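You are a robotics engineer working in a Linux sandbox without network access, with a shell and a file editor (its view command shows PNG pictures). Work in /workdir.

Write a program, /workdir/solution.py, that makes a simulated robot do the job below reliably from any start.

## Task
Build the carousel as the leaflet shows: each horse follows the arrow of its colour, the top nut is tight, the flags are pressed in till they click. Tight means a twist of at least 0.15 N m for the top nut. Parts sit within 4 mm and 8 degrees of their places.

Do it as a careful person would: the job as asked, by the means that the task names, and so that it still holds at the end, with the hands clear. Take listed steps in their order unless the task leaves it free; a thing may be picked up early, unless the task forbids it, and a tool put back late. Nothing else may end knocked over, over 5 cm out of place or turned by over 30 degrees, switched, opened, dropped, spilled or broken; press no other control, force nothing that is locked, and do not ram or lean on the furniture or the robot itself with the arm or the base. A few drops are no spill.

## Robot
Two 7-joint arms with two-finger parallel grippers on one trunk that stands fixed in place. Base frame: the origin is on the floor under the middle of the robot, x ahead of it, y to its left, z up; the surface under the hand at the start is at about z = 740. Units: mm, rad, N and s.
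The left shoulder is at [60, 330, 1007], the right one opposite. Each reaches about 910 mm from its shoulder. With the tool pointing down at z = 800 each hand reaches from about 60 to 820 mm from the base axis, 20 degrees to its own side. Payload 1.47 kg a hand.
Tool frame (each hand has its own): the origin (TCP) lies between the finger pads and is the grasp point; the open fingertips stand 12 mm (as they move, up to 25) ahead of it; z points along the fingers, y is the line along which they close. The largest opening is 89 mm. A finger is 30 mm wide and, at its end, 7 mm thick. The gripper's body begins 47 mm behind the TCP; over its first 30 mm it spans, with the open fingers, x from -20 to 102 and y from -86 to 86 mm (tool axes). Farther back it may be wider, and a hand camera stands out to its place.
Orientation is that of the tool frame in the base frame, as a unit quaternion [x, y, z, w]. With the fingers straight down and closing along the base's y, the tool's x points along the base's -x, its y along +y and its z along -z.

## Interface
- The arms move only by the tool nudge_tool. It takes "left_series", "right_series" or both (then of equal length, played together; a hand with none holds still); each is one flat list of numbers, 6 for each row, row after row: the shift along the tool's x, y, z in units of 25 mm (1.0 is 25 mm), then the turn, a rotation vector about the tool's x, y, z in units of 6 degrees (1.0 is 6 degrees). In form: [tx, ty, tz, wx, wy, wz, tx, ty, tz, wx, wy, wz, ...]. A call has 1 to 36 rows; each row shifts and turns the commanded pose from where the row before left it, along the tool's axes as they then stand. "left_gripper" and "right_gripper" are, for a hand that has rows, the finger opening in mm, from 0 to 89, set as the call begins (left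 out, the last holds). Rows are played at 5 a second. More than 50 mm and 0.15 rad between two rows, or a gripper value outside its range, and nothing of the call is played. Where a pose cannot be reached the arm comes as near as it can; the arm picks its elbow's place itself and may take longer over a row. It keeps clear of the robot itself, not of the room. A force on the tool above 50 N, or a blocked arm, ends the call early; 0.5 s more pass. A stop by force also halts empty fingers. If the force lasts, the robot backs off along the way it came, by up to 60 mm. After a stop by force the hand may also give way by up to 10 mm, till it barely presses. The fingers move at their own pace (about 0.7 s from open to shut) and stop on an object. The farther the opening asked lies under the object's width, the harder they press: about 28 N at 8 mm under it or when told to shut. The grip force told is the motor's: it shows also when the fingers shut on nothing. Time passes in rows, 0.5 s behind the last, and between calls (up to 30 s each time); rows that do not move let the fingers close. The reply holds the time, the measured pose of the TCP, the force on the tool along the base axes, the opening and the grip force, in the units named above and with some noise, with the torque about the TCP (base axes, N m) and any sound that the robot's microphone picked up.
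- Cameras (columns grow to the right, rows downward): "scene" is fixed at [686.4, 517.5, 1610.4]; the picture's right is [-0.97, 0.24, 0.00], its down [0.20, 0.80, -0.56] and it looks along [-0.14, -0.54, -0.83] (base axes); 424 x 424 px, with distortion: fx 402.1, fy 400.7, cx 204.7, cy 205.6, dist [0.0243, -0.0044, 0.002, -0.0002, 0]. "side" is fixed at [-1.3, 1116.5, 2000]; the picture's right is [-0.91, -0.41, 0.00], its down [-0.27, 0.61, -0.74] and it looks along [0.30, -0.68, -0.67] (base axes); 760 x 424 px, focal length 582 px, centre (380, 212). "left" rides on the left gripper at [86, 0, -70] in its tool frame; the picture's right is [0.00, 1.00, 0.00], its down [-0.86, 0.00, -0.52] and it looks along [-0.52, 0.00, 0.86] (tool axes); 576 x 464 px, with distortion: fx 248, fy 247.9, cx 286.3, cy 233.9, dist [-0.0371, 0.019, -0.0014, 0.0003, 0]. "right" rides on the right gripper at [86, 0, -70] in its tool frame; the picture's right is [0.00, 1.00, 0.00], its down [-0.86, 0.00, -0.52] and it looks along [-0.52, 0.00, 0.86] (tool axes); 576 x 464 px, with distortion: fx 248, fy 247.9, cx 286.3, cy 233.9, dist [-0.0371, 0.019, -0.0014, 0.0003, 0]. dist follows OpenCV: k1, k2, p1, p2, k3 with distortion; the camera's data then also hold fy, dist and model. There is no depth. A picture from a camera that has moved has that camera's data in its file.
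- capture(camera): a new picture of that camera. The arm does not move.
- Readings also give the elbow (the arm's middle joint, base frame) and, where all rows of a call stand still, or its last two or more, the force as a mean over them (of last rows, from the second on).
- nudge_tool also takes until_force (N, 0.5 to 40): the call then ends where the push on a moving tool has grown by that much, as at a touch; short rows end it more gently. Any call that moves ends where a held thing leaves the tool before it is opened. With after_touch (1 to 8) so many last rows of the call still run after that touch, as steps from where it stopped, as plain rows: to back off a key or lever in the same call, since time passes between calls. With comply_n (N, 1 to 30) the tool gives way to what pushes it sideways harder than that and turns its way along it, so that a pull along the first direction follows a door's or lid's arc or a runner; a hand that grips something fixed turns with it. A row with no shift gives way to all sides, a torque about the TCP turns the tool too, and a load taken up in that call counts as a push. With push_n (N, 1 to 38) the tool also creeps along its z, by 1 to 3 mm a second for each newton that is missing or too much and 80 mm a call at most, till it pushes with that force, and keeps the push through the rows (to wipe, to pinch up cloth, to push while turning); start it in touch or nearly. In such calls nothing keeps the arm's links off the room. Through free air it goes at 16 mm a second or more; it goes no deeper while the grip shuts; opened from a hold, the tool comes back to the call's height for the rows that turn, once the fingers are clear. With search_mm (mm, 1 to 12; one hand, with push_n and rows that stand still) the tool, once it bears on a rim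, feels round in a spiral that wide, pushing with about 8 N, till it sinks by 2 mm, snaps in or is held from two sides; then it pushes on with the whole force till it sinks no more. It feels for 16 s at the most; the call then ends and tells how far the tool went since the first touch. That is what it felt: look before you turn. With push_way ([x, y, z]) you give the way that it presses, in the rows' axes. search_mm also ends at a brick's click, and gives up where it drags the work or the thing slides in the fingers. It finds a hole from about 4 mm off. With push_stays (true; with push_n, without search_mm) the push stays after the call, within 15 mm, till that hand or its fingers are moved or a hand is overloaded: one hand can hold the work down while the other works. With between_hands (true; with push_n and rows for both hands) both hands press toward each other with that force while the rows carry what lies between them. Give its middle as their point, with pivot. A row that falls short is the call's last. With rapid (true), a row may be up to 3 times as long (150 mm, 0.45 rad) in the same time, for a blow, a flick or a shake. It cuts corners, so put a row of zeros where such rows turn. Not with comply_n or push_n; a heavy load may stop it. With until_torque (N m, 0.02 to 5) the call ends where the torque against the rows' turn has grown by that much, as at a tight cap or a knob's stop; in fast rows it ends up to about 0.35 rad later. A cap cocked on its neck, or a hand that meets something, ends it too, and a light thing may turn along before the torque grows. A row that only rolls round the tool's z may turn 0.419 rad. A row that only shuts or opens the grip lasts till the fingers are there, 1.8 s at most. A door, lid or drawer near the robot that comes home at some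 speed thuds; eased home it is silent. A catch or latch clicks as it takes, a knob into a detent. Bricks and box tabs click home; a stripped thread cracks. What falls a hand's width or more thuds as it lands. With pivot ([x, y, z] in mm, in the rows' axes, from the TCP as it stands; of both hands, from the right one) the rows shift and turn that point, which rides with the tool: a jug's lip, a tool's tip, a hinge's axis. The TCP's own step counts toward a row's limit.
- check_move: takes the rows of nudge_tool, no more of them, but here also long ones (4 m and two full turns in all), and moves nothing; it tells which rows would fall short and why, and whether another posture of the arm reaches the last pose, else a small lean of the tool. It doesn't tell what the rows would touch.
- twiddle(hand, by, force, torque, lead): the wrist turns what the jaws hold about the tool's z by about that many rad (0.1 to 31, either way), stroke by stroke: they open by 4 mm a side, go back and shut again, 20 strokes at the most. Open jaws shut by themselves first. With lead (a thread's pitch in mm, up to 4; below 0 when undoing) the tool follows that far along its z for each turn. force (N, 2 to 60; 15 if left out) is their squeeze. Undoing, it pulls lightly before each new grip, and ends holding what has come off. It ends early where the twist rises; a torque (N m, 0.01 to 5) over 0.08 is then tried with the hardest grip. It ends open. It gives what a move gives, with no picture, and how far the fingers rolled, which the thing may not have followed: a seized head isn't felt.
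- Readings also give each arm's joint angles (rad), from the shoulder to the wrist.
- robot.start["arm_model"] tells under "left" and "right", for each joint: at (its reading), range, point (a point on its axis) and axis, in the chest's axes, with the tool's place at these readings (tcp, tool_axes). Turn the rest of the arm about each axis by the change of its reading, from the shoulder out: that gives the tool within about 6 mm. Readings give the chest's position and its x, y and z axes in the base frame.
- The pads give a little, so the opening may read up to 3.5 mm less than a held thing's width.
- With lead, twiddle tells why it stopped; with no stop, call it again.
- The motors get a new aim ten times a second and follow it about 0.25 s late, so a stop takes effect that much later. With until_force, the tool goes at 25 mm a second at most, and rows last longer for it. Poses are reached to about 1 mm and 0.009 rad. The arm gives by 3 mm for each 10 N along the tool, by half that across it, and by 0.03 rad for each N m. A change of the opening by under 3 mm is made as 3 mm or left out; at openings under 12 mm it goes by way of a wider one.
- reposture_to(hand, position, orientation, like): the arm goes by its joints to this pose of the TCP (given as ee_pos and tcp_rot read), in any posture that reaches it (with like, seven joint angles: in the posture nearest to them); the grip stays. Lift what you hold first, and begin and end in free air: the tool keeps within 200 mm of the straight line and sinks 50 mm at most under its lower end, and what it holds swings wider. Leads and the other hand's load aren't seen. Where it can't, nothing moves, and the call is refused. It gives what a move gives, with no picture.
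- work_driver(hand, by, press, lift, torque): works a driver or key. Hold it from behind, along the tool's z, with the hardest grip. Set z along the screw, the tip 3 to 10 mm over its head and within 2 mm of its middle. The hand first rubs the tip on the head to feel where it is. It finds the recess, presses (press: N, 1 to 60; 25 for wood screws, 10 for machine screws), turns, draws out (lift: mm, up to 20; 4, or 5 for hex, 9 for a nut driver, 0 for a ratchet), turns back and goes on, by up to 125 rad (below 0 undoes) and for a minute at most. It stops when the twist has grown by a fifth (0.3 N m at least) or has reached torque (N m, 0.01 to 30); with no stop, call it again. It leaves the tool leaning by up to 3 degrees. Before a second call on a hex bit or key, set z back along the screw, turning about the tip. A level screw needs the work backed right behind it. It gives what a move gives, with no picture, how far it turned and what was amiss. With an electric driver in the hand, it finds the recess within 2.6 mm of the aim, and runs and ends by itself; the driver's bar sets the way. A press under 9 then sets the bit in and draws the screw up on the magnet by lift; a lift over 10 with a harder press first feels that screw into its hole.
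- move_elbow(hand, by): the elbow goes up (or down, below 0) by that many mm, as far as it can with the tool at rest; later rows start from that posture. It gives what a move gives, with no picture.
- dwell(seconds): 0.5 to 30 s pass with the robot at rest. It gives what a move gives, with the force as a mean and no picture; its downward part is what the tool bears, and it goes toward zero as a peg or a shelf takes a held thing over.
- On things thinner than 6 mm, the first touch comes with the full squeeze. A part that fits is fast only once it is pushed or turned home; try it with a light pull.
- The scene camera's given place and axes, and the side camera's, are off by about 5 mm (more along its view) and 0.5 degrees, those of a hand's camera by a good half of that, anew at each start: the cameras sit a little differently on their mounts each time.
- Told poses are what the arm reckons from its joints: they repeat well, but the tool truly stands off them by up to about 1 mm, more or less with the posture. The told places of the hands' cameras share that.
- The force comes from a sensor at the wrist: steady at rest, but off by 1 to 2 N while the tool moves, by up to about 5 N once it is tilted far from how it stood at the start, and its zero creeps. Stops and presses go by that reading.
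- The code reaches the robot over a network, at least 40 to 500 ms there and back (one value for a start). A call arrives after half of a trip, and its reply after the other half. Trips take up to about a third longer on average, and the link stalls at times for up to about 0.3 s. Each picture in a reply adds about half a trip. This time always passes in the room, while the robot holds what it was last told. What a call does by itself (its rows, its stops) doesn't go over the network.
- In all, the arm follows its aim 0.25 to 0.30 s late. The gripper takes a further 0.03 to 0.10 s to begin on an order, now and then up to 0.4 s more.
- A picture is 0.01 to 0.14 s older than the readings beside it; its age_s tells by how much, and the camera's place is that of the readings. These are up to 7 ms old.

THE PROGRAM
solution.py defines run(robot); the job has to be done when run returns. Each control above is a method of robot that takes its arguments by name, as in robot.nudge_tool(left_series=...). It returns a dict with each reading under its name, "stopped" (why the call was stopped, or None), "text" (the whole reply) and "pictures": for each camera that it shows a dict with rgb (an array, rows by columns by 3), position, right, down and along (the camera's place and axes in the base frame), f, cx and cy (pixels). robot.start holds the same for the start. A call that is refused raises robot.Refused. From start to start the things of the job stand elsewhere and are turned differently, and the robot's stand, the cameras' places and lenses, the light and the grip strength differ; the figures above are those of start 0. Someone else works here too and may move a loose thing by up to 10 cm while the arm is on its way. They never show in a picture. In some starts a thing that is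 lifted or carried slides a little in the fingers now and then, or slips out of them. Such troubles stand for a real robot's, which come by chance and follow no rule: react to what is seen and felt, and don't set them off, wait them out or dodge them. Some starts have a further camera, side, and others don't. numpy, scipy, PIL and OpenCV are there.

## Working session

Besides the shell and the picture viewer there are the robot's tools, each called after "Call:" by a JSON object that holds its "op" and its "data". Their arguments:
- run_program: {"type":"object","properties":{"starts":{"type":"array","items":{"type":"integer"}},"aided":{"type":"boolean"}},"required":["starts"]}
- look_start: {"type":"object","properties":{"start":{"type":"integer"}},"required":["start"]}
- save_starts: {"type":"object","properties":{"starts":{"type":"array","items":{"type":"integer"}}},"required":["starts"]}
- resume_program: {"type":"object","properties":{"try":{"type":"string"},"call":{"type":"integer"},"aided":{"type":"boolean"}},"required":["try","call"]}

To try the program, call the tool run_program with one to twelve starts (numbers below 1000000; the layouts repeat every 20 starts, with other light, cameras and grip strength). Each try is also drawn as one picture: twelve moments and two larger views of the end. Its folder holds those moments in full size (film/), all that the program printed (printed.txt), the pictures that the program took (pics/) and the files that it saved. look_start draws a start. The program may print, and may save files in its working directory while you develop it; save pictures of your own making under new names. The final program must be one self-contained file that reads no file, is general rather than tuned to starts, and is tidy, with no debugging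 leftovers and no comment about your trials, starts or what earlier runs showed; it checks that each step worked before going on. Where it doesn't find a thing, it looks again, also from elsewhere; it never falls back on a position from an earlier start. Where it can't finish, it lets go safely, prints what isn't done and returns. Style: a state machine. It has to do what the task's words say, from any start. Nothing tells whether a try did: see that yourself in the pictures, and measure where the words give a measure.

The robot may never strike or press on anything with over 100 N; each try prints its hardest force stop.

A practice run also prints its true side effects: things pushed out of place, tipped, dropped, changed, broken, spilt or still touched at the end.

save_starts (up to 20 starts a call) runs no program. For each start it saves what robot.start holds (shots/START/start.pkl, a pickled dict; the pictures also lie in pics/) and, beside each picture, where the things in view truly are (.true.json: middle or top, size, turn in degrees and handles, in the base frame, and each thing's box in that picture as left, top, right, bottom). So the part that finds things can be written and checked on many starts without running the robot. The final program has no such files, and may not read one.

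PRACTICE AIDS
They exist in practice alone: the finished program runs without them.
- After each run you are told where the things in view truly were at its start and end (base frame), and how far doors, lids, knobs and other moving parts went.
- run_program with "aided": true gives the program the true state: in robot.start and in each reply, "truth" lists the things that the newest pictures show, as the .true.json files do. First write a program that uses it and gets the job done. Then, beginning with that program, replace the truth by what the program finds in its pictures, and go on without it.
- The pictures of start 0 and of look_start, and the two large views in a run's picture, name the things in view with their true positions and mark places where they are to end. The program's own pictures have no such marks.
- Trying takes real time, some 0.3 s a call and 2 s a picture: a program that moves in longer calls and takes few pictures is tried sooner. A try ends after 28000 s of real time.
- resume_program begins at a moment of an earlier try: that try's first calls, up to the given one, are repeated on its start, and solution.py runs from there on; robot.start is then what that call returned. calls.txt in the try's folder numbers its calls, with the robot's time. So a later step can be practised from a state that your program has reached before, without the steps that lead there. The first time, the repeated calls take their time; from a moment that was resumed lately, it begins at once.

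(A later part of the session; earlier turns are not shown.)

Call:
{"op": "run_program", "data": {"starts": [132,133,134,135,136,137,138,139,140,141,142,143], "aided": false}}

```text
start 132: the program ran to its end; ended at 1116 s after 519 calls; force stops 0; side effects: none; picture: runs/038_start132/film.png
truly, at the start (base frame, mm): striped column middle [578.0, -305.0, 793.0], turned -90.0 degrees; pink horse middle [483.0, 335.0, 800.0], turned -90.0 degrees; white horse middle [568.0, 255.0, 800.0], turned -90.0 degrees; teal horse middle [483.0, 255.0, 800.0], turned -90.0 degrees; pink horse middle [483.0, 175.0, 800.0], turned -90.0 degrees; white horse middle [568.0, 335.0, 800.0], turned -90.0 degrees; teal horse middle [568.0, 175.0, 800.0], turned -90.0 degrees; canopy disc middle [663.0, -185.0, 772.0], turned -90.0 degrees; striped roof middle [503.0, -165.0, 770.0], turned -90.0 degrees; top nut middle [488.0, -290.0, 766.0], turned 90.0 degrees; flag peg middle [658.0, 343.0, 774.0], turned -90.0 degrees; flag peg middle [658.0, 301.0, 774.0], turned -90.0 degrees; flag peg middle [658.0, 259.0, 774.0], turned -90.0 degrees; flag peg middle [658.0, 217.0, 774.0], turned -90.0 degrees; flag peg middle [658.0, 175.0, 774.0], turned -90.0 degrees; flag peg middle [658.0, 133.0, 774.0], turned -90.0 degrees
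truly, at the end (base frame, mm): striped column middle [577.0, 19.0, 812.0], turned -119.0 degrees; pink horse middle [526.0, 32.0, 804.0], turned -104.0 degrees; white horse middle [541.0, -19.0, 804.0], turned -44.0 degrees; teal horse middle [563.0, 70.0, 804.0], turned -164.0 degrees; pink horse middle [629.0, 6.0, 804.0], turned 76.0 degrees; white horse middle [614.0, 58.0, 804.0], turned 136.0 degrees; teal horse middle [592.0, -32.0, 804.0], turned 16.0 degrees; canopy disc middle [577.0, 20.0, 867.0], turned -104.0 degrees; striped roof middle [577.0, 19.0, 885.0], turned -104.0 degrees; top nut middle [577.0, 19.0, 923.0], turned -96.0 degrees; flag peg middle [513.0, 28.0, 879.0], turned -104.0 degrees; flag peg middle [557.0, 74.0, 879.0], turned -103.0 degrees; flag peg middle [620.0, 59.0, 879.0], turned -101.0 degrees; flag peg middle [637.0, -2.0, 879.0], turned -108.0 degrees; flag peg middle [593.0, -48.0, 879.0], turned -108.0 degrees; flag peg middle [531.0, -33.0, 879.0], turned -102.0 degrees
The carousel is built.

start 133: the program ran to its end; ended at 935 s after 442 calls; force stops 0; side effects: none; picture: runs/038_start133/film.png
truly, at the start (base frame, mm): striped column middle [578.0, -305.0, 793.0], turned -90.0 degrees; pink horse middle [483.0, 335.0, 800.0], turned -90.0 degrees; white horse middle [568.0, 255.0, 800.0], turned -90.0 degrees; teal horse middle [483.0, 255.0, 800.0], turned -90.0 degrees; pink horse middle [483.0, 175.0, 800.0], turned -90.0 degrees; white horse middle [568.0, 335.0, 800.0], turned -90.0 degrees; teal horse middle [568.0, 175.0, 800.0], turned -90.0 degrees; canopy disc middle [663.0, -185.0, 772.0], turned -90.0 degrees; striped roof middle [503.0, -165.0, 770.0], turned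 -90.0 degrees; top nut middle [488.0, -290.0, 766.0], turned 90.0 degrees; flag peg middle [658.0, 343.0, 774.0], turned -90.0 degrees; flag peg middle [658.0, 301.0, 774.0], turned -90.0 degrees; flag peg middle [658.0, 259.0, 774.0], turned -90.0 degrees; flag peg middle [658.0, 217.0, 774.0], turned -90.0 degrees; flag peg middle [658.0, 175.0, 774.0], turned -90.0 degrees; flag peg middle [658.0, 133.0, 774.0], turned -90.0 degrees
truly, at the end (base frame, mm): striped column middle [596.0, 12.0, 812.0], turned -93.0 degrees; pink horse middle [543.0, 15.0, 804.0], turned -93.0 degrees; white horse middle [568.0, -33.0, 804.0], turned -34.0 degrees; teal horse middle [572.0, 59.0, 804.0], turned -154.0 degrees; pink horse middle [649.0, 9.0, 804.0], turned 87.0 degrees; white horse middle [625.0, 57.0, 804.0], turned 146.0 degrees; teal horse middle [621.0, -35.0, 804.0], turned 27.0 degrees; canopy disc middle [597.0, 12.0, 867.0], turned -93.0 degrees; striped roof middle [597.0, 12.0, 885.0], turned -94.0 degrees; top nut middle [596.0, 12.0, 923.0], turned -80.0 degrees; flag peg middle [533.0, 7.0, 879.0], turned -91.0 degrees; flag peg middle [567.0, 61.0, 879.0], turned -91.0 degrees; flag peg middle [631.0, 58.0, 879.0], turned -91.0 degrees; flag peg middle [660.0, 1.0, 879.0], turned -91.0 degrees; flag peg middle [626.0, -52.0, 879.0], turned -92.0 degrees; flag peg middle [561.0, -49.0, 879.0], turned -93.0 degrees
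The carousel is built.

start 134: the program ran to its end; ended at 927 s after 441 calls; force stops 0; side effects: none; picture: runs/038_start134/film.png
truly, at the start (base frame, mm): striped column middle [578.0, -305.0, 793.0], turned -90.0 degrees; pink horse middle [483.0, 335.0, 800.0], turned -90.0 degrees; white horse middle [568.0, 255.0, 800.0], turned -90.0 degrees; teal horse middle [483.0, 255.0, 800.0], turned -90.0 degrees; pink horse middle [483.0, 175.0, 800.0], turned -90.0 degrees; white horse middle [568.0, 335.0, 800.0], turned -90.0 degrees; teal horse middle [568.0, 175.0, 800.0], turned -90.0 degrees; canopy disc middle [663.0, -185.0, 772.0], turned -90.0 degrees; striped roof middle [503.0, -165.0, 770.0], turned -90.0 degrees; top nut middle [488.0, -290.0, 766.0], turned 90.0 degrees; flag peg middle [658.0, 343.0, 774.0], turned -90.0 degrees; flag peg middle [658.0, 301.0, 774.0], turned -90.0 degrees; flag peg middle [658.0, 259.0, 774.0], turned -90.0 degrees; flag peg middle [658.0, 217.0, 774.0], turned -90.0 degrees; flag peg middle [658.0, 175.0, 774.0], turned -90.0 degrees; flag peg middle [658.0, 133.0, 774.0], turned -90.0 degrees
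truly, at the end (base frame, mm): striped column middle [598.0, 19.0, 812.0], turned -95.0 degrees; pink horse middle [545.0, 24.0, 804.0], turned -96.0 degrees; white horse middle [568.0, -24.0, 804.0], turned -36.0 degrees; teal horse middle [576.0, 67.0, 804.0], turned -156.0 degrees; pink horse middle [651.0, 13.0, 804.0], turned 84.0 degrees; white horse middle [629.0, 62.0, 804.0], turned 144.0 degrees; teal horse middle [620.0, -30.0, 804.0], turned 24.0 degrees; canopy disc middle [597.0, 19.0, 867.0], turned -95.0 degrees; striped roof middle [598.0, 19.0, 885.0], turned -95.0 degrees; top nut middle [598.0, 19.0, 923.0], turned -85.0 degrees; flag peg middle [533.0, 18.0, 879.0], turned -99.0 degrees; flag peg middle [571.0, 70.0, 879.0], turned -93.0 degrees; flag peg middle [633.0, 64.0, 879.0], turned -98.0 degrees; flag peg middle [661.0, 6.0, 879.0], turned -94.0 degrees; flag peg middle [623.0, -46.0, 879.0], turned -99.0 degrees; flag peg middle [559.0, -40.0, 879.0], turned -97.0 degrees
The carousel is built.

start 135: the program ran to its end; ended at 992 s after 470 calls; force stops 0; side effects: none; picture: runs/038_start135/film.png
truly, at the start (base frame, mm): striped column middle [578.0, -305.0, 793.0], turned -90.0 degrees; pink horse middle [483.0, 335.0, 800.0], turned -90.0 degrees; white horse middle [568.0, 255.0, 800.0], turned -90.0 degrees; teal horse middle [483.0, 255.0, 800.0], turned -90.0 degrees; pink horse middle [483.0, 175.0, 800.0], turned -90.0 degrees; white horse middle [568.0, 335.0, 800.0], turned -90.0 degrees; teal horse middle [568.0, 175.0, 800.0], turned -90.0 degrees; canopy disc middle [663.0, -185.0, 772.0], turned -90.0 degrees; striped roof middle [503.0, -165.0, 770.0], turned -90.0 degrees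; top nut middle [488.0, -290.0, 766.0], turned 90.0 degrees; flag peg middle [658.0, 343.0, 774.0], turned -90.0 degrees; flag peg middle [658.0, 301.0, 774.0], turned -90.0 degrees; flag peg middle [658.0, 259.0, 774.0], turned -90.0 degrees; flag peg middle [658.0, 217.0, 774.0], turned -90.0 degrees; flag peg middle [658.0, 175.0, 774.0], turned -90.0 degrees; flag peg middle [658.0, 133.0, 774.0], turned -90.0 degrees
truly, at the end (base frame, mm): striped column middle [597.0, 15.0, 812.0], turned -99.0 degrees; pink horse middle [545.0, 24.0, 804.0], turned -100.0 degrees; teal horse middle [578.0, 65.0, 804.0], turned -160.0 degrees; pink horse middle [650.0, 8.0, 804.0], turned 80.0 degrees; white horse middle [631.0, 57.0, 804.0], turned 140.0 degrees; teal horse middle [617.0, -34.0, 804.0], turned 20.0 degrees; canopy disc middle [598.0, 16.0, 867.0], turned -99.0 degrees; striped roof middle [598.0, 15.0, 885.0], turned -99.0 degrees; top nut middle [598.0, 16.0, 923.0], turned 145.0 degrees; flag peg middle [534.0, 19.0, 879.0], turned -97.0 degrees; flag peg middle [575.0, 69.0, 879.0], turned -97.0 degrees; flag peg middle [637.0, 59.0, 879.0], turned -102.0 degrees; flag peg middle [660.0, -1.0, 879.0], turned -98.0 degrees; flag peg middle [620.0, -51.0, 879.0], turned -97.0 degrees; flag peg middle [556.0, -40.0, 879.0], turned -101.0 degrees
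The carousel is built.

start 136: the program ran to its end; ended at 1077 s after 510 calls; force stops 0; side effects: none; picture: runs/038_start136/film.png
truly, at the start (base frame, mm): striped column middle [578.0, -305.0, 793.0], turned -90.0 degrees; pink horse middle [483.0, 335.0, 800.0], turned -90.0 degrees; white horse middle [568.0, 255.0, 800.0], turned -90.0 degrees; teal horse middle [483.0, 255.0, 800.0], turned -90.0 degrees; pink horse middle [483.0, 175.0, 800.0], turned -90.0 degrees; white horse middle [568.0, 335.0, 800.0], turned -90.0 degrees; teal horse middle [568.0, 175.0, 800.0], turned -90.0 degrees; canopy disc middle [663.0, -185.0, 772.0], turned -90.0 degrees; striped roof middle [503.0, -165.0, 770.0], turned -90.0 degrees; top nut middle [488.0, -290.0, 766.0], turned 90.0 degrees; flag peg middle [658.0, 343.0, 774.0], turned -90.0 degrees; flag peg middle [658.0, 301.0, 774.0], turned -90.0 degrees; flag peg middle [658.0, 259.0, 774.0], turned -90.0 degrees; flag peg middle [658.0, 217.0, 774.0], turned -90.0 degrees; flag peg middle [658.0, 175.0, 774.0], turned -90.0 degrees; flag peg middle [658.0, 133.0, 774.0], turned -90.0 degrees
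truly, at the end (base frame, mm): striped column middle [599.0, 21.0, 812.0], turned -101.0 degrees; pink horse middle [545.0, 29.0, 804.0], turned -99.0 degrees; white horse middle [565.0, -20.0, 804.0], turned -39.0 degrees; teal horse middle [578.0, 71.0, 804.0], turned -156.0 degrees; pink horse middle [650.0, 13.0, 804.0], turned 81.0 degrees; white horse middle [631.0, 62.0, 804.0], turned 141.0 degrees; teal horse middle [617.0, -28.0, 804.0], turned 21.0 degrees; canopy disc middle [598.0, 21.0, 867.0], turned -99.0 degrees; striped roof middle [598.0, 22.0, 885.0], turned -99.0 degrees; top nut middle [598.0, 21.0, 923.0], turned -86.0 degrees; flag peg middle [534.0, 24.0, 879.0], turned -98.0 degrees; flag peg middle [575.0, 74.0, 879.0], turned -97.0 degrees; flag peg middle [638.0, 64.0, 879.0], turned -98.0 degrees; flag peg middle [660.0, 4.0, 879.0], turned -102.0 degrees; flag peg middle [620.0, -45.0, 879.0], turned -98.0 degrees; flag peg middle [557.0, -35.0, 879.0], turned -98.0 degrees
The carousel is built.

start 137: the program ran to its end; ended at 943 s after 362 calls; force stops 0; side effects: none; picture: runs/038_start137/film.png
truly, at the start (base frame, mm): striped column middle [578.0, -305.0, 793.0], turned -90.0 degrees; pink horse middle [483.0, 335.0, 800.0], turned -90.0 degrees; white horse middle [568.0, 255.0, 800.0], turned -90.0 degrees; teal horse middle [483.0, 255.0, 800.0], turned -90.0 degrees; pink horse middle [483.0, 175.0, 800.0], turned -90.0 degrees; white horse middle [568.0, 335.0, 800.0], turned -90.0 degrees; teal horse middle [568.0, 175.0, 800.0], turned -90.0 degrees; canopy disc middle [663.0, -185.0, 772.0], turned -90.0 degrees; striped roof middle [503.0, -165.0, 770.0], turned -90.0 degrees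; top nut middle [488.0, -290.0, 766.0], turned 90.0 degrees; flag peg middle [658.0, 343.0, 774.0], turned -90.0 degrees; flag peg middle [658.0, 301.0, 774.0], turned -90.0 degrees; flag peg middle [658.0, 259.0, 774.0], turned -90.0 degrees; flag peg middle [658.0, 217.0, 774.0], turned -90.0 degrees; flag peg middle [658.0, 175.0, 774.0], turned -90.0 degrees; flag peg middle [658.0, 133.0, 774.0], turned -90.0 degrees
truly, at the end (base frame, mm): striped column middle [597.0, 20.0, 812.0], turned -88.0 degrees; pink horse middle [545.0, 20.0, 804.0], turned -90.0 degrees; white horse middle [625.0, 66.0, 804.0], turned 150.0 degrees; teal horse middle [625.0, -26.0, 804.0], turned 30.0 degrees; pink horse middle [483.0, 175.0, 800.0], turned -90.0 degrees; white horse middle [572.0, -26.0, 804.0], turned -30.0 degrees; teal horse middle [572.0, 66.0, 804.0], turned -150.0 degrees; canopy disc middle [663.0, -185.0, 772.0], turned -90.0 degrees; striped roof middle [503.0, -165.0, 770.0], turned -90.0 degrees; top nut middle [488.0, -290.0, 766.0], turned 90.0 degrees; flag peg middle [658.0, 343.0, 774.0], turned -90.0 degrees; flag peg middle [658.0, 301.0, 774.0], turned -90.0 degrees; flag peg middle [658.0, 259.0, 774.0], turned -90.0 degrees; flag peg middle [658.0, 217.0, 774.0], turned -90.0 degrees; flag peg middle [658.0, 175.0, 774.0], turned -90.0 degrees; flag peg middle [658.0, 133.0, 774.0], turned -90.0 degrees
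Stopped: cannot find the white horse
Not done: white horse, canopy disc, roof, top nut, flag, flag, flag, flag, flag, flag

start 138: the program ran to its end; ended at 892 s after 448 calls; force stops 0; side effects: none; picture: runs/038_start138/film.png
truly, at the start (base frame, mm): striped column middle [578.0, -305.0, 793.0], turned -90.0 degrees; pink horse middle [483.0, 335.0, 800.0], turned -90.0 degrees; white horse middle [568.0, 255.0, 800.0], turned -90.0 degrees; teal horse middle [483.0, 255.0, 800.0], turned -90.0 degrees; pink horse middle [483.0, 175.0, 800.0], turned -90.0 degrees; white horse middle [568.0, 335.0, 800.0], turned -90.0 degrees; teal horse middle [568.0, 175.0, 800.0], turned -90.0 degrees; canopy disc middle [663.0, -185.0, 772.0], turned -90.0 degrees; striped roof middle [503.0, -165.0, 770.0], turned -90.0 degrees; top nut middle [488.0, -290.0, 766.0], turned 90.0 degrees; flag peg middle [658.0, 343.0, 774.0], turned -90.0 degrees; flag peg middle [658.0, 301.0, 774.0], turned -90.0 degrees; flag peg middle [658.0, 259.0, 774.0], turned -90.0 degrees; flag peg middle [658.0, 217.0, 774.0], turned -90.0 degrees; flag peg middle [658.0, 175.0, 774.0], turned -90.0 degrees; flag peg middle [658.0, 133.0, 774.0], turned -90.0 degrees
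truly, at the end (base frame, mm): striped column middle [596.0, 16.0, 812.0], turned -96.0 degrees; pink horse middle [544.0, 26.0, 804.0], turned -102.0 degrees; white horse middle [562.0, -24.0, 804.0], turned -41.0 degrees; teal horse middle [578.0, 66.0, 804.0], turned -162.0 degrees; pink horse middle [648.0, 7.0, 804.0], turned 78.0 degrees; white horse middle [630.0, 57.0, 804.0], turned 138.0 degrees; teal horse middle [614.0, -33.0, 804.0], turned 19.0 degrees; canopy disc middle [596.0, 17.0, 867.0], turned -100.0 degrees; striped roof middle [597.0, 17.0, 885.0], turned -100.0 degrees; top nut middle [596.0, 17.0, 923.0], turned 147.0 degrees; flag peg middle [531.0, 22.0, 879.0], turned -104.0 degrees; flag peg middle [573.0, 71.0, 879.0], turned -98.0 degrees; flag peg middle [636.0, 59.0, 879.0], turned -97.0 degrees; flag peg middle [658.0, -1.0, 879.0], turned -98.0 degrees; flag peg middle [616.0, -50.0, 879.0], turned -103.0 degrees; flag peg middle [553.0, -38.0, 879.0], turned -103.0 degrees
The carousel is built.

start 139: the program ran to its end; ended at 941 s after 446 calls; force stops 0; side effects: none; picture: runs/038_start139/film.png
truly, at the start (base frame, mm): striped column middle [578.0, -305.0, 793.0], turned -90.0 degrees; pink horse middle [483.0, 335.0, 800.0], turned -90.0 degrees; white horse middle [568.0, 255.0, 800.0], turned -90.0 degrees; teal horse middle [483.0, 255.0, 800.0], turned -90.0 degrees; pink horse middle [483.0, 175.0, 800.0], turned -90.0 degrees; white horse middle [568.0, 335.0, 800.0], turned -90.0 degrees; teal horse middle [568.0, 175.0, 800.0], turned -90.0 degrees; canopy disc middle [663.0, -185.0, 772.0], turned -90.0 degrees; striped roof middle [503.0, -165.0, 770.0], turned -90.0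 degrees; top nut middle [488.0, -290.0, 766.0], turned 90.0 degrees; flag peg middle [658.0, 343.0, 774.0], turned -90.0 degrees; flag peg middle [658.0, 301.0, 774.0], turned -90.0 degrees; flag peg middle [658.0, 259.0, 774.0], turned -90.0 degrees; flag peg middle [658.0, 217.0, 774.0], turned -90.0 degrees; flag peg middle [658.0, 175.0, 774.0], turned -90.0 degrees; flag peg middle [658.0, 133.0, 774.0], turned -90.0 degrees
truly, at the end (base frame, mm): striped column middle [594.0, 19.0, 812.0], turned -99.0 degrees; pink horse middle [541.0, 27.0, 804.0], turned -98.0 degrees; white horse middle [561.0, -23.0, 804.0], turned -38.0 degrees; teal horse middle [574.0, 69.0, 804.0], turned -157.0 degrees; pink horse middle [646.0, 11.0, 804.0], turned 82.0 degrees; white horse middle [627.0, 61.0, 804.0], turned 142.0 degrees; teal horse middle [613.0, -30.0, 804.0], turned 22.0 degrees; canopy disc middle [594.0, 19.0, 867.0], turned -100.0 degrees; striped roof middle [594.0, 19.0, 885.0], turned -100.0 degrees; top nut middle [594.0, 19.0, 923.0], turned 127.0 degrees; flag peg middle [530.0, 23.0, 879.0], turned -97.0 degrees; flag peg middle [572.0, 72.0, 879.0], turned -97.0 degrees; flag peg middle [635.0, 61.0, 879.0], turned -97.0 degrees; flag peg middle [655.0, 1.0, 879.0], turned -103.0 degrees; flag peg middle [614.0, -48.0, 879.0], turned -104.0 degrees; flag peg middle [551.0, -36.0, 879.0], turned -104.0 degrees
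The carousel is built.

start 140: the program ran to its end; ended at 853 s after 434 calls; force stops 0; side effects: none; picture: runs/038_start140/film.png
truly, at the start (base frame, mm): striped column middle [578.0, -305.0, 793.0], turned -90.0 degrees; pink horse middle [483.0, 335.0, 800.0], turned -90.0 degrees; white horse middle [568.0, 255.0, 800.0], turned -90.0 degrees; teal horse middle [483.0, 255.0, 800.0], turned -90.0 degrees; pink horse middle [483.0, 175.0, 800.0], turned -90.0 degrees; white horse middle [568.0, 335.0, 800.0], turned -90.0 degrees; teal horse middle [568.0, 175.0, 800.0], turned -90.0 degrees; canopy disc middle [663.0, -185.0, 772.0], turned -90.0 degrees; striped roof middle [503.0, -165.0, 770.0], turned -90.0 degrees; top nut middle [488.0, -290.0, 766.0], turned 90.0 degrees; flag peg middle [658.0, 343.0, 774.0], turned -90.0 degrees; flag peg middle [658.0, 301.0, 774.0], turned -90.0 degrees; flag peg middle [658.0, 259.0, 774.0], turned -90.0 degrees; flag peg middle [658.0, 217.0, 774.0], turned -90.0 degrees; flag peg middle [658.0, 175.0, 774.0], turned -90.0 degrees; flag peg middle [658.0, 133.0, 774.0], turned -90.0 degrees
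truly, at the end (base frame, mm): striped column middle [599.0, 20.0, 812.0], turned -97.0 degrees; pink horse middle [546.0, 26.0, 804.0], turned -97.0 degrees; white horse middle [568.0, -23.0, 804.0], turned -36.0 degrees; teal horse middle [578.0, 69.0, 804.0], turned -157.0 degrees; pink horse middle [652.0, 14.0, 804.0], turned 83.0 degrees; white horse middle [631.0, 63.0, 804.0], turned 143.0 degrees; teal horse middle [621.0, -28.0, 804.0], turned 23.0 degrees; canopy disc middle [599.0, 20.0, 867.0], turned -97.0 degrees; striped roof middle [599.0, 19.0, 885.0], turned -97.0 degrees; top nut middle [599.0, 20.0, 923.0], turned 145.0 degrees; flag peg middle [535.0, 20.0, 879.0], turned -94.0 degrees; flag peg middle [573.0, 71.0, 879.0], turned -94.0 degrees; flag peg middle [636.0, 64.0, 879.0], turned -99.0 degrees; flag peg middle [661.0, 5.0, 879.0], turned -100.0 degrees; flag peg middle [623.0, -46.0, 879.0], turned -100.0 degrees; flag peg middle [559.0, -39.0, 879.0], turned -100.0 degrees
The carousel is built.

start 141: the program ran to its end; ended at 937 s after 449 calls; force stops 0; side effects: none; picture: runs/038_start141/film.png
truly, at the start (base frame, mm): striped column middle [578.0, -305.0, 793.0], turned -90.0 degrees; pink horse middle [483.0, 335.0, 800.0], turned -90.0 degrees; white horse middle [568.0, 255.0, 800.0], turned -90.0 degrees; teal horse middle [483.0, 255.0, 800.0], turned -90.0 degrees; pink horse middle [483.0, 175.0, 800.0], turned -90.0 degrees; white horse middle [568.0, 335.0, 800.0], turned -90.0 degrees; teal horse middle [568.0, 175.0, 800.0], turned -90.0 degrees; canopy disc middle [663.0, -185.0, 772.0], turned -90.0 degrees; striped roof middle [503.0, -165.0, 770.0], turned -90.0 degrees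; top nut middle [488.0, -290.0, 766.0], turned 90.0 degrees; flag peg middle [658.0, 343.0, 774.0], turned -90.0 degrees; flag peg middle [658.0, 301.0, 774.0], turned -90.0 degrees; flag peg middle [658.0, 259.0, 774.0], turned -90.0 degrees; flag peg middle [658.0, 217.0, 774.0], turned -90.0 degrees; flag peg middle [658.0, 175.0, 774.0], turned -90.0 degrees; flag peg middle [658.0, 133.0, 774.0], turned -90.0 degrees
truly, at the end (base frame, mm): striped column middle [593.0, 27.0, 812.0], turned -99.0 degrees; pink horse middle [540.0, 37.0, 804.0], turned -100.0 degrees; white horse middle [558.0, -13.0, 804.0], turned -40.0 degrees; teal horse middle [574.0, 78.0, 804.0], turned -160.0 degrees; pink horse middle [644.0, 18.0, 804.0], turned 80.0 degrees; white horse middle [626.0, 68.0, 804.0], turned 140.0 degrees; teal horse middle [610.0, -22.0, 804.0], turned 20.0 degrees; canopy disc middle [592.0, 28.0, 867.0], turned -101.0 degrees; striped roof middle [591.0, 27.0, 885.0], turned -100.0 degrees; top nut middle [592.0, 28.0, 923.0], turned 162.0 degrees; flag peg middle [528.0, 32.0, 879.0], turned -98.0 degrees; flag peg middle [570.0, 81.0, 879.0], turned -97.0 degrees; flag peg middle [633.0, 70.0, 879.0], turned -97.0 degrees; flag peg middle [653.0, 9.0, 879.0], turned -103.0 degrees; flag peg middle [612.0, -39.0, 879.0], turned -104.0 degrees; flag peg middle [549.0, -28.0, 879.0], turned -100.0 degrees
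The carousel is built.

start 142: the program ran to its end; ended at 899 s after 467 calls; force stops 0; side effects: none; picture: runs/038_start142/film.png
truly, at the start (base frame, mm): striped column middle [578.0, -305.0, 793.0], turned -90.0 degrees; pink horse middle [483.0, 335.0, 800.0], turned -90.0 degrees; white horse middle [568.0, 255.0, 800.0], turned -90.0 degrees; teal horse middle [483.0, 255.0, 800.0], turned -90.0 degrees; pink horse middle [483.0, 175.0, 800.0], turned -90.0 degrees; white horse middle [568.0, 335.0, 800.0], turned -90.0 degrees; teal horse middle [568.0, 175.0, 800.0], turned -90.0 degrees; canopy disc middle [663.0, -185.0, 772.0], turned -90.0 degrees; striped roof middle [503.0, -165.0, 770.0], turned -90.0 degrees; top nut middle [488.0, -290.0, 766.0], turned 90.0 degrees; flag peg middle [658.0, 343.0, 774.0], turned -90.0 degrees; flag peg middle [658.0, 301.0, 774.0], turned -90.0 degrees; flag peg middle [658.0, 259.0, 774.0], turned -90.0 degrees; flag peg middle [658.0, 217.0, 774.0], turned -90.0 degrees; flag peg middle [658.0, 175.0, 774.0], turned -90.0 degrees; flag peg middle [658.0, 133.0, 774.0], turned -90.0 degrees
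truly, at the end (base frame, mm): striped column middle [598.0, 17.0, 812.0], turned -95.0 degrees; pink horse middle [546.0, 21.0, 804.0], turned -95.0 degrees; white horse middle [568.0, -28.0, 804.0], turned -35.0 degrees; teal horse middle [576.0, 64.0, 804.0], turned -155.0 degrees; pink horse middle [651.0, 11.0, 804.0], turned 85.0 degrees; white horse middle [629.0, 59.0, 804.0], turned 145.0 degrees; teal horse middle [621.0, -32.0, 804.0], turned 25.0 degrees; canopy disc middle [599.0, 17.0, 867.0], turned -95.0 degrees; striped roof middle [599.0, 17.0, 885.0], turned -95.0 degrees; top nut middle [598.0, 16.0, 923.0], turned -161.0 degrees; flag peg middle [535.0, 15.0, 879.0], turned -93.0 degrees; flag peg middle [572.0, 68.0, 879.0], turned -93.0 degrees; flag peg middle [636.0, 62.0, 879.0], turned -92.0 degrees; flag peg middle [662.0, 4.0, 879.0], turned -92.0 degrees; flag peg middle [624.0, -48.0, 879.0], turned -103.0 degrees; flag peg middle [561.0, -43.0, 879.0], turned -99.0 degrees
The carousel is built.

start 143: the program ran to its end; ended at 908 s after 457 calls; force stops 0; side effects: none; picture: runs/038_start143/film.png
truly, at the start (base frame, mm): striped column middle [578.0, -305.0, 793.0], turned -90.0 degrees; pink horse middle [483.0, 335.0, 800.0], turned -90.0 degrees; white horse middle [568.0, 255.0, 800.0], turned -90.0 degrees; teal horse middle [483.0, 255.0, 800.0], turned -90.0 degrees; pink horse middle [483.0, 175.0, 800.0], turned -90.0 degrees; white horse middle [568.0, 335.0, 800.0], turned -90.0 degrees; teal horse middle [568.0, 175.0, 800.0], turned -90.0 degrees; canopy disc middle [663.0, -185.0, 772.0], turned -90.0 degrees; striped roof middle [503.0, -165.0, 770.0], turned -90.0 degrees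; top nut middle [488.0, -290.0, 766.0], turned 90.0 degrees; flag peg middle [658.0, 343.0, 774.0], turned -90.0 degrees; flag peg middle [658.0, 301.0, 774.0], turned -90.0 degrees; flag peg middle [658.0, 259.0, 774.0], turned -90.0 degrees; flag peg middle [658.0, 217.0, 774.0], turned -90.0 degrees; flag peg middle [658.0, 175.0, 774.0], turned -90.0 degrees; flag peg middle [658.0, 133.0, 774.0], turned -90.0 degrees
truly, at the end (base frame, mm): striped column middle [600.0, 20.0, 812.0], turned -90.0 degrees; pink horse middle [547.0, 21.0, 804.0], turned -91.0 degrees; white horse middle [573.0, -25.0, 804.0], turned -31.0 degrees; teal horse middle [575.0, 67.0, 804.0], turned -151.0 degrees; pink horse middle [653.0, 19.0, 804.0], turned 89.0 degrees; white horse middle [628.0, 66.0, 804.0], turned 149.0 degrees; teal horse middle [626.0, -26.0, 804.0], turned 29.0 degrees; canopy disc middle [600.0, 20.0, 867.0], turned -92.0 degrees; striped roof middle [600.0, 20.0, 885.0], turned -92.0 degrees; top nut middle [600.0, 20.0, 923.0], turned -174.0 degrees; flag peg middle [535.0, 15.0, 879.0], turned -95.0 degrees; flag peg middle [570.0, 70.0, 879.0], turned -89.0 degrees; flag peg middle [634.0, 68.0, 879.0], turned -89.0 degrees; flag peg middle [664.0, 11.0, 879.0], turned -90.0 degrees; flag peg middle [630.0, -43.0, 879.0], turned -94.0 degrees; flag peg middle [566.0, -41.0, 879.0], turned -95.0 degrees
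The carousel is built.
```

```bash
cd /workdir && ls runs/038_start137 runs/038_start137/pics | head -30; ls runs/038_start137/pics | wc -l; cat runs/038_start137/printed.txt | tail; grep -n "" runs/038_start137/calls.txt | sed -n '150,362p' | cut -c1-170
```

```text
runs/038_start137:
calls.txt
film
film.png
pics
printed.txt
solution.py

runs/038_start137/pics:
000_left.json
000_left.png
000_right.json
000_right.png
000_scene.json
000_scene.png
000_side.json
000_side.png
004_right.json
004_right.png
007_right.json
007_right.png
010_right.json
010_right.png
012_right.json
012_right.png
015_right.json
015_right.png
019_left.json
019_left.png
021_left.json
272
Stopped: cannot find the white horse
Not done: white horse, canopy disc, roof, top nut, flag, flag, flag, flag, flag, flag
150:150 355.3 s capture
151:151 356.5 s nudge_tool
152:152 357.8 s nudge_tool
153:153 359.3 s nudge_tool
154:154 360.9 s nudge_tool
155:155 365.2 s nudge_tool
156:156 365.5 s capture
157:157 372.0 s nudge_tool
158:158 372.2 s capture
159:159 377.1 s nudge_tool
160:160 379.2 s nudge_tool
161:161 379.4 s capture
162:162 382.7 s nudge_tool
163:163 384.2 s nudge_tool
164:164 384.5 s capture
165:165 387.5 s nudge_tool
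166:166 390.8 s reposture_to
167:167 392.2 s nudge_tool
168:168 392.4 s capture
169:169 394.3 s nudge_tool
170:170 396.0 s nudge_tool
171:171 401.3 s reposture_to
172:172 401.5 s capture
173:173 404.4 s reposture_to
174:174 404.7 s capture
175:175 408.1 s reposture_to
176:176 408.3 s capture
177:177 411.9 s reposture_to
178:178 412.1 s capture
179:179 423.3 s nudge_tool
180:180 428.4 s reposture_to
181:181 428.6 s capture
182:182 431.4 s reposture_to
183:183 431.6 s capture
184:184 434.6 s reposture_to
185:185 434.9 s capture
186:186 438.3 s reposture_to
187:187 438.5 s capture
188:188 444.7 s nudge_tool
189:189 451.6 s reposture_to
190:190 451.8 s capture
191:191 454.6 s reposture_to
192:192 454.8 s capture
193:193 458.1 s reposture_to
194:194 458.3 s capture
195:195 461.5 s reposture_to
196:196 461.8 s capture
197:197 470.9 s nudge_tool
198:198 477.2 s reposture_to
199:199 477.3 s capture
200:200 480.6 s reposture_to
201:201 480.7 s capture
202:202 484.0 s reposture_to
203:203 484.2 s capture
204:204 487.4 s reposture_to
205:205 487.6 s capture
206:206 502.6 s reposture_to
207:207 502.8 s capture
208:208 504.8 s reposture_to
209:209 504.9 s capture
210:210 510.8 s reposture_to
211:211 516.6 s reposture_to
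212:212 516.9 s capture
213:213 518.9 s reposture_to
214:214 519.1 s capture
215:215 547.8 s reposture_to
216:216 548.0 s capture
217:217 550.7 s reposture_to
218:218 550.9 s capture
219:219 553.9 s reposture_to
220:220 558.5 s reposture_to
221:221 558.8 s capture
222:222 560.7 s reposture_to
223:223 560.9 s capture
224:224 575.4 s nudge_tool
225:225 577.4 s reposture_to
226:226 577.5 s capture
227:227 580.3 s reposture_to
228:228 580.5 s capture
229:229 583.7 s reposture_to
230:230 583.9 s capture
231:231 587.2 s reposture_to
232:232 587.4 s capture
233:233 596.3 s nudge_tool
234:234 601.5 s reposture_to
235:235 601.6 s capture
236:236 604.2 s reposture_to
237:237 604.4 s capture
238:238 607.5 s reposture_to
239:239 607.7 s capture
240:240 611.0 s reposture_to
241:241 611.2 s capture
242:242 616.8 s nudge_tool
243:243 623.7 s reposture_to
244:244 623.9 s capture
245:245 626.7 s reposture_to
246:246 626.9 s capture
247:247 630.1 s reposture_to
248:248 630.3 s capture
249:249 633.5 s reposture_to
250:250 633.8 s capture
251:251 642.8 s nudge_tool
252:252 647.8 s reposture_to
253:253 648.1 s capture
254:254 650.6 s reposture_to
255:255 650.8 s capture
256:256 653.7 s reposture_to
257:257 653.9 s capture
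258:258 657.1 s reposture_to
259:259 657.3 s capture
260:260 664.5 s reposture_to
261:261 665.9 s nudge_tool
262:262 671.1 s reposture_to
263:263 671.4 s capture
264:264 674.0 s reposture_to
265:265 674.2 s capture
266:266 677.3 s reposture_to
267:267 677.5 s capture
268:268 681.0 s reposture_to
269:269 681.2 s capture
270:270 690.0 s nudge_tool
271:271 695.5 s reposture_to
272:272 695.7 s capture
273:273 698.4 s reposture_to
274:274 698.6 s capture
275:275 701.6 s reposture_to
276:276 701.8 s capture
277:277 705.1 s reposture_to
278:278 705.3 s capture
279:279 716.1 s reposture_to
280:280 716.2 s capture
281:281 718.2 s reposture_to
282:282 718.4 s capture
283:283 723.1 s reposture_to
284:284 725.3 s reposture_to
285:285 725.5 s capture
286:286 727.6 s reposture_to
287:287 727.9 s capture
288:288 749.1 s reposture_to
289:289 750.4 s nudge_tool
290:290 750.5 s capture
291:291 752.6 s nudge_tool
292:292 756.4 s reposture_to
293:293 756.6 s capture
294:294 759.4 s reposture_to
295:295 759.6 s capture
296:296 762.8 s reposture_to
297:297 763.0 s capture
298:298 766.3 s reposture_to
299:299 766.5 s capture
300:300 774.6 s nudge_tool
301:301 780.9 s reposture_to
302:302 781.1 s capture
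303:303 784.0 s reposture_to
304:304 784.2 s capture
305:305 787.5 s reposture_to
306:306 787.6 s capture
307:307 790.9 s reposture_to
308:308 791.1 s capture
309:309 799.2 s nudge_tool
310:310 805.5 s reposture_to
311:311 805.6 s capture
312:312 808.5 s reposture_to
313:313 808.7 s capture
314:314 811.9 s reposture_to
315:315 812.1 s capture
316:316 815.5 s reposture_to
317:317 815.7 s capture
318:318 826.1 s reposture_to
319:319 826.5 s capture
320:320 828.7 s reposture_to
321:321 828.9 s capture
322:322 831.6 s reposture_to
323:323 834.3 s reposture_to
324:324 834.5 s capture
325:325 836.7 s reposture_to
326:326 836.9 s capture
327:327 857.5 s reposture_to
328:328 862.8 s reposture_to
329:329 864.1 s nudge_tool
330:330 864.2 s capture
331:331 867.1 s nudge_tool
332:332 868.9 s nudge_tool
333:333 870.3 s reposture_to
334:334 870.5 s capture
335:335 873.4 s reposture_to
336:336 873.5 s capture
337:337 876.7 s reposture_to
338:338 876.9 s capture
339:339 880.3 s reposture_to
340:340 880.5 s capture
341:341 889.2 s nudge_tool
342:342 895.4 s reposture_to
343:343 895.6 s capture
344:344 898.4 s reposture_to
345:345 898.6 s capture
346:346 901.8 s reposture_to
347:347 902.0 s capture
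348:348 905.1 s reposture_to
349:349 905.4 s capture
350:350 914.7 s reposture_to
351:351 915.8 s nudge_tool
352:352 921.0 s reposture_to
353:353 921.2 s capture
354:354 923.9 s reposture_to
355:355 924.0 s capture
356:356 927.4 s reposture_to
357:357 927.6 s capture
358:358 931.0 s reposture_to
359:359 931.2 s capture
360:360 939.6 s nudge_tool
361:361 941.1 s nudge_tool
362:362 943.2 s reposture_to
```

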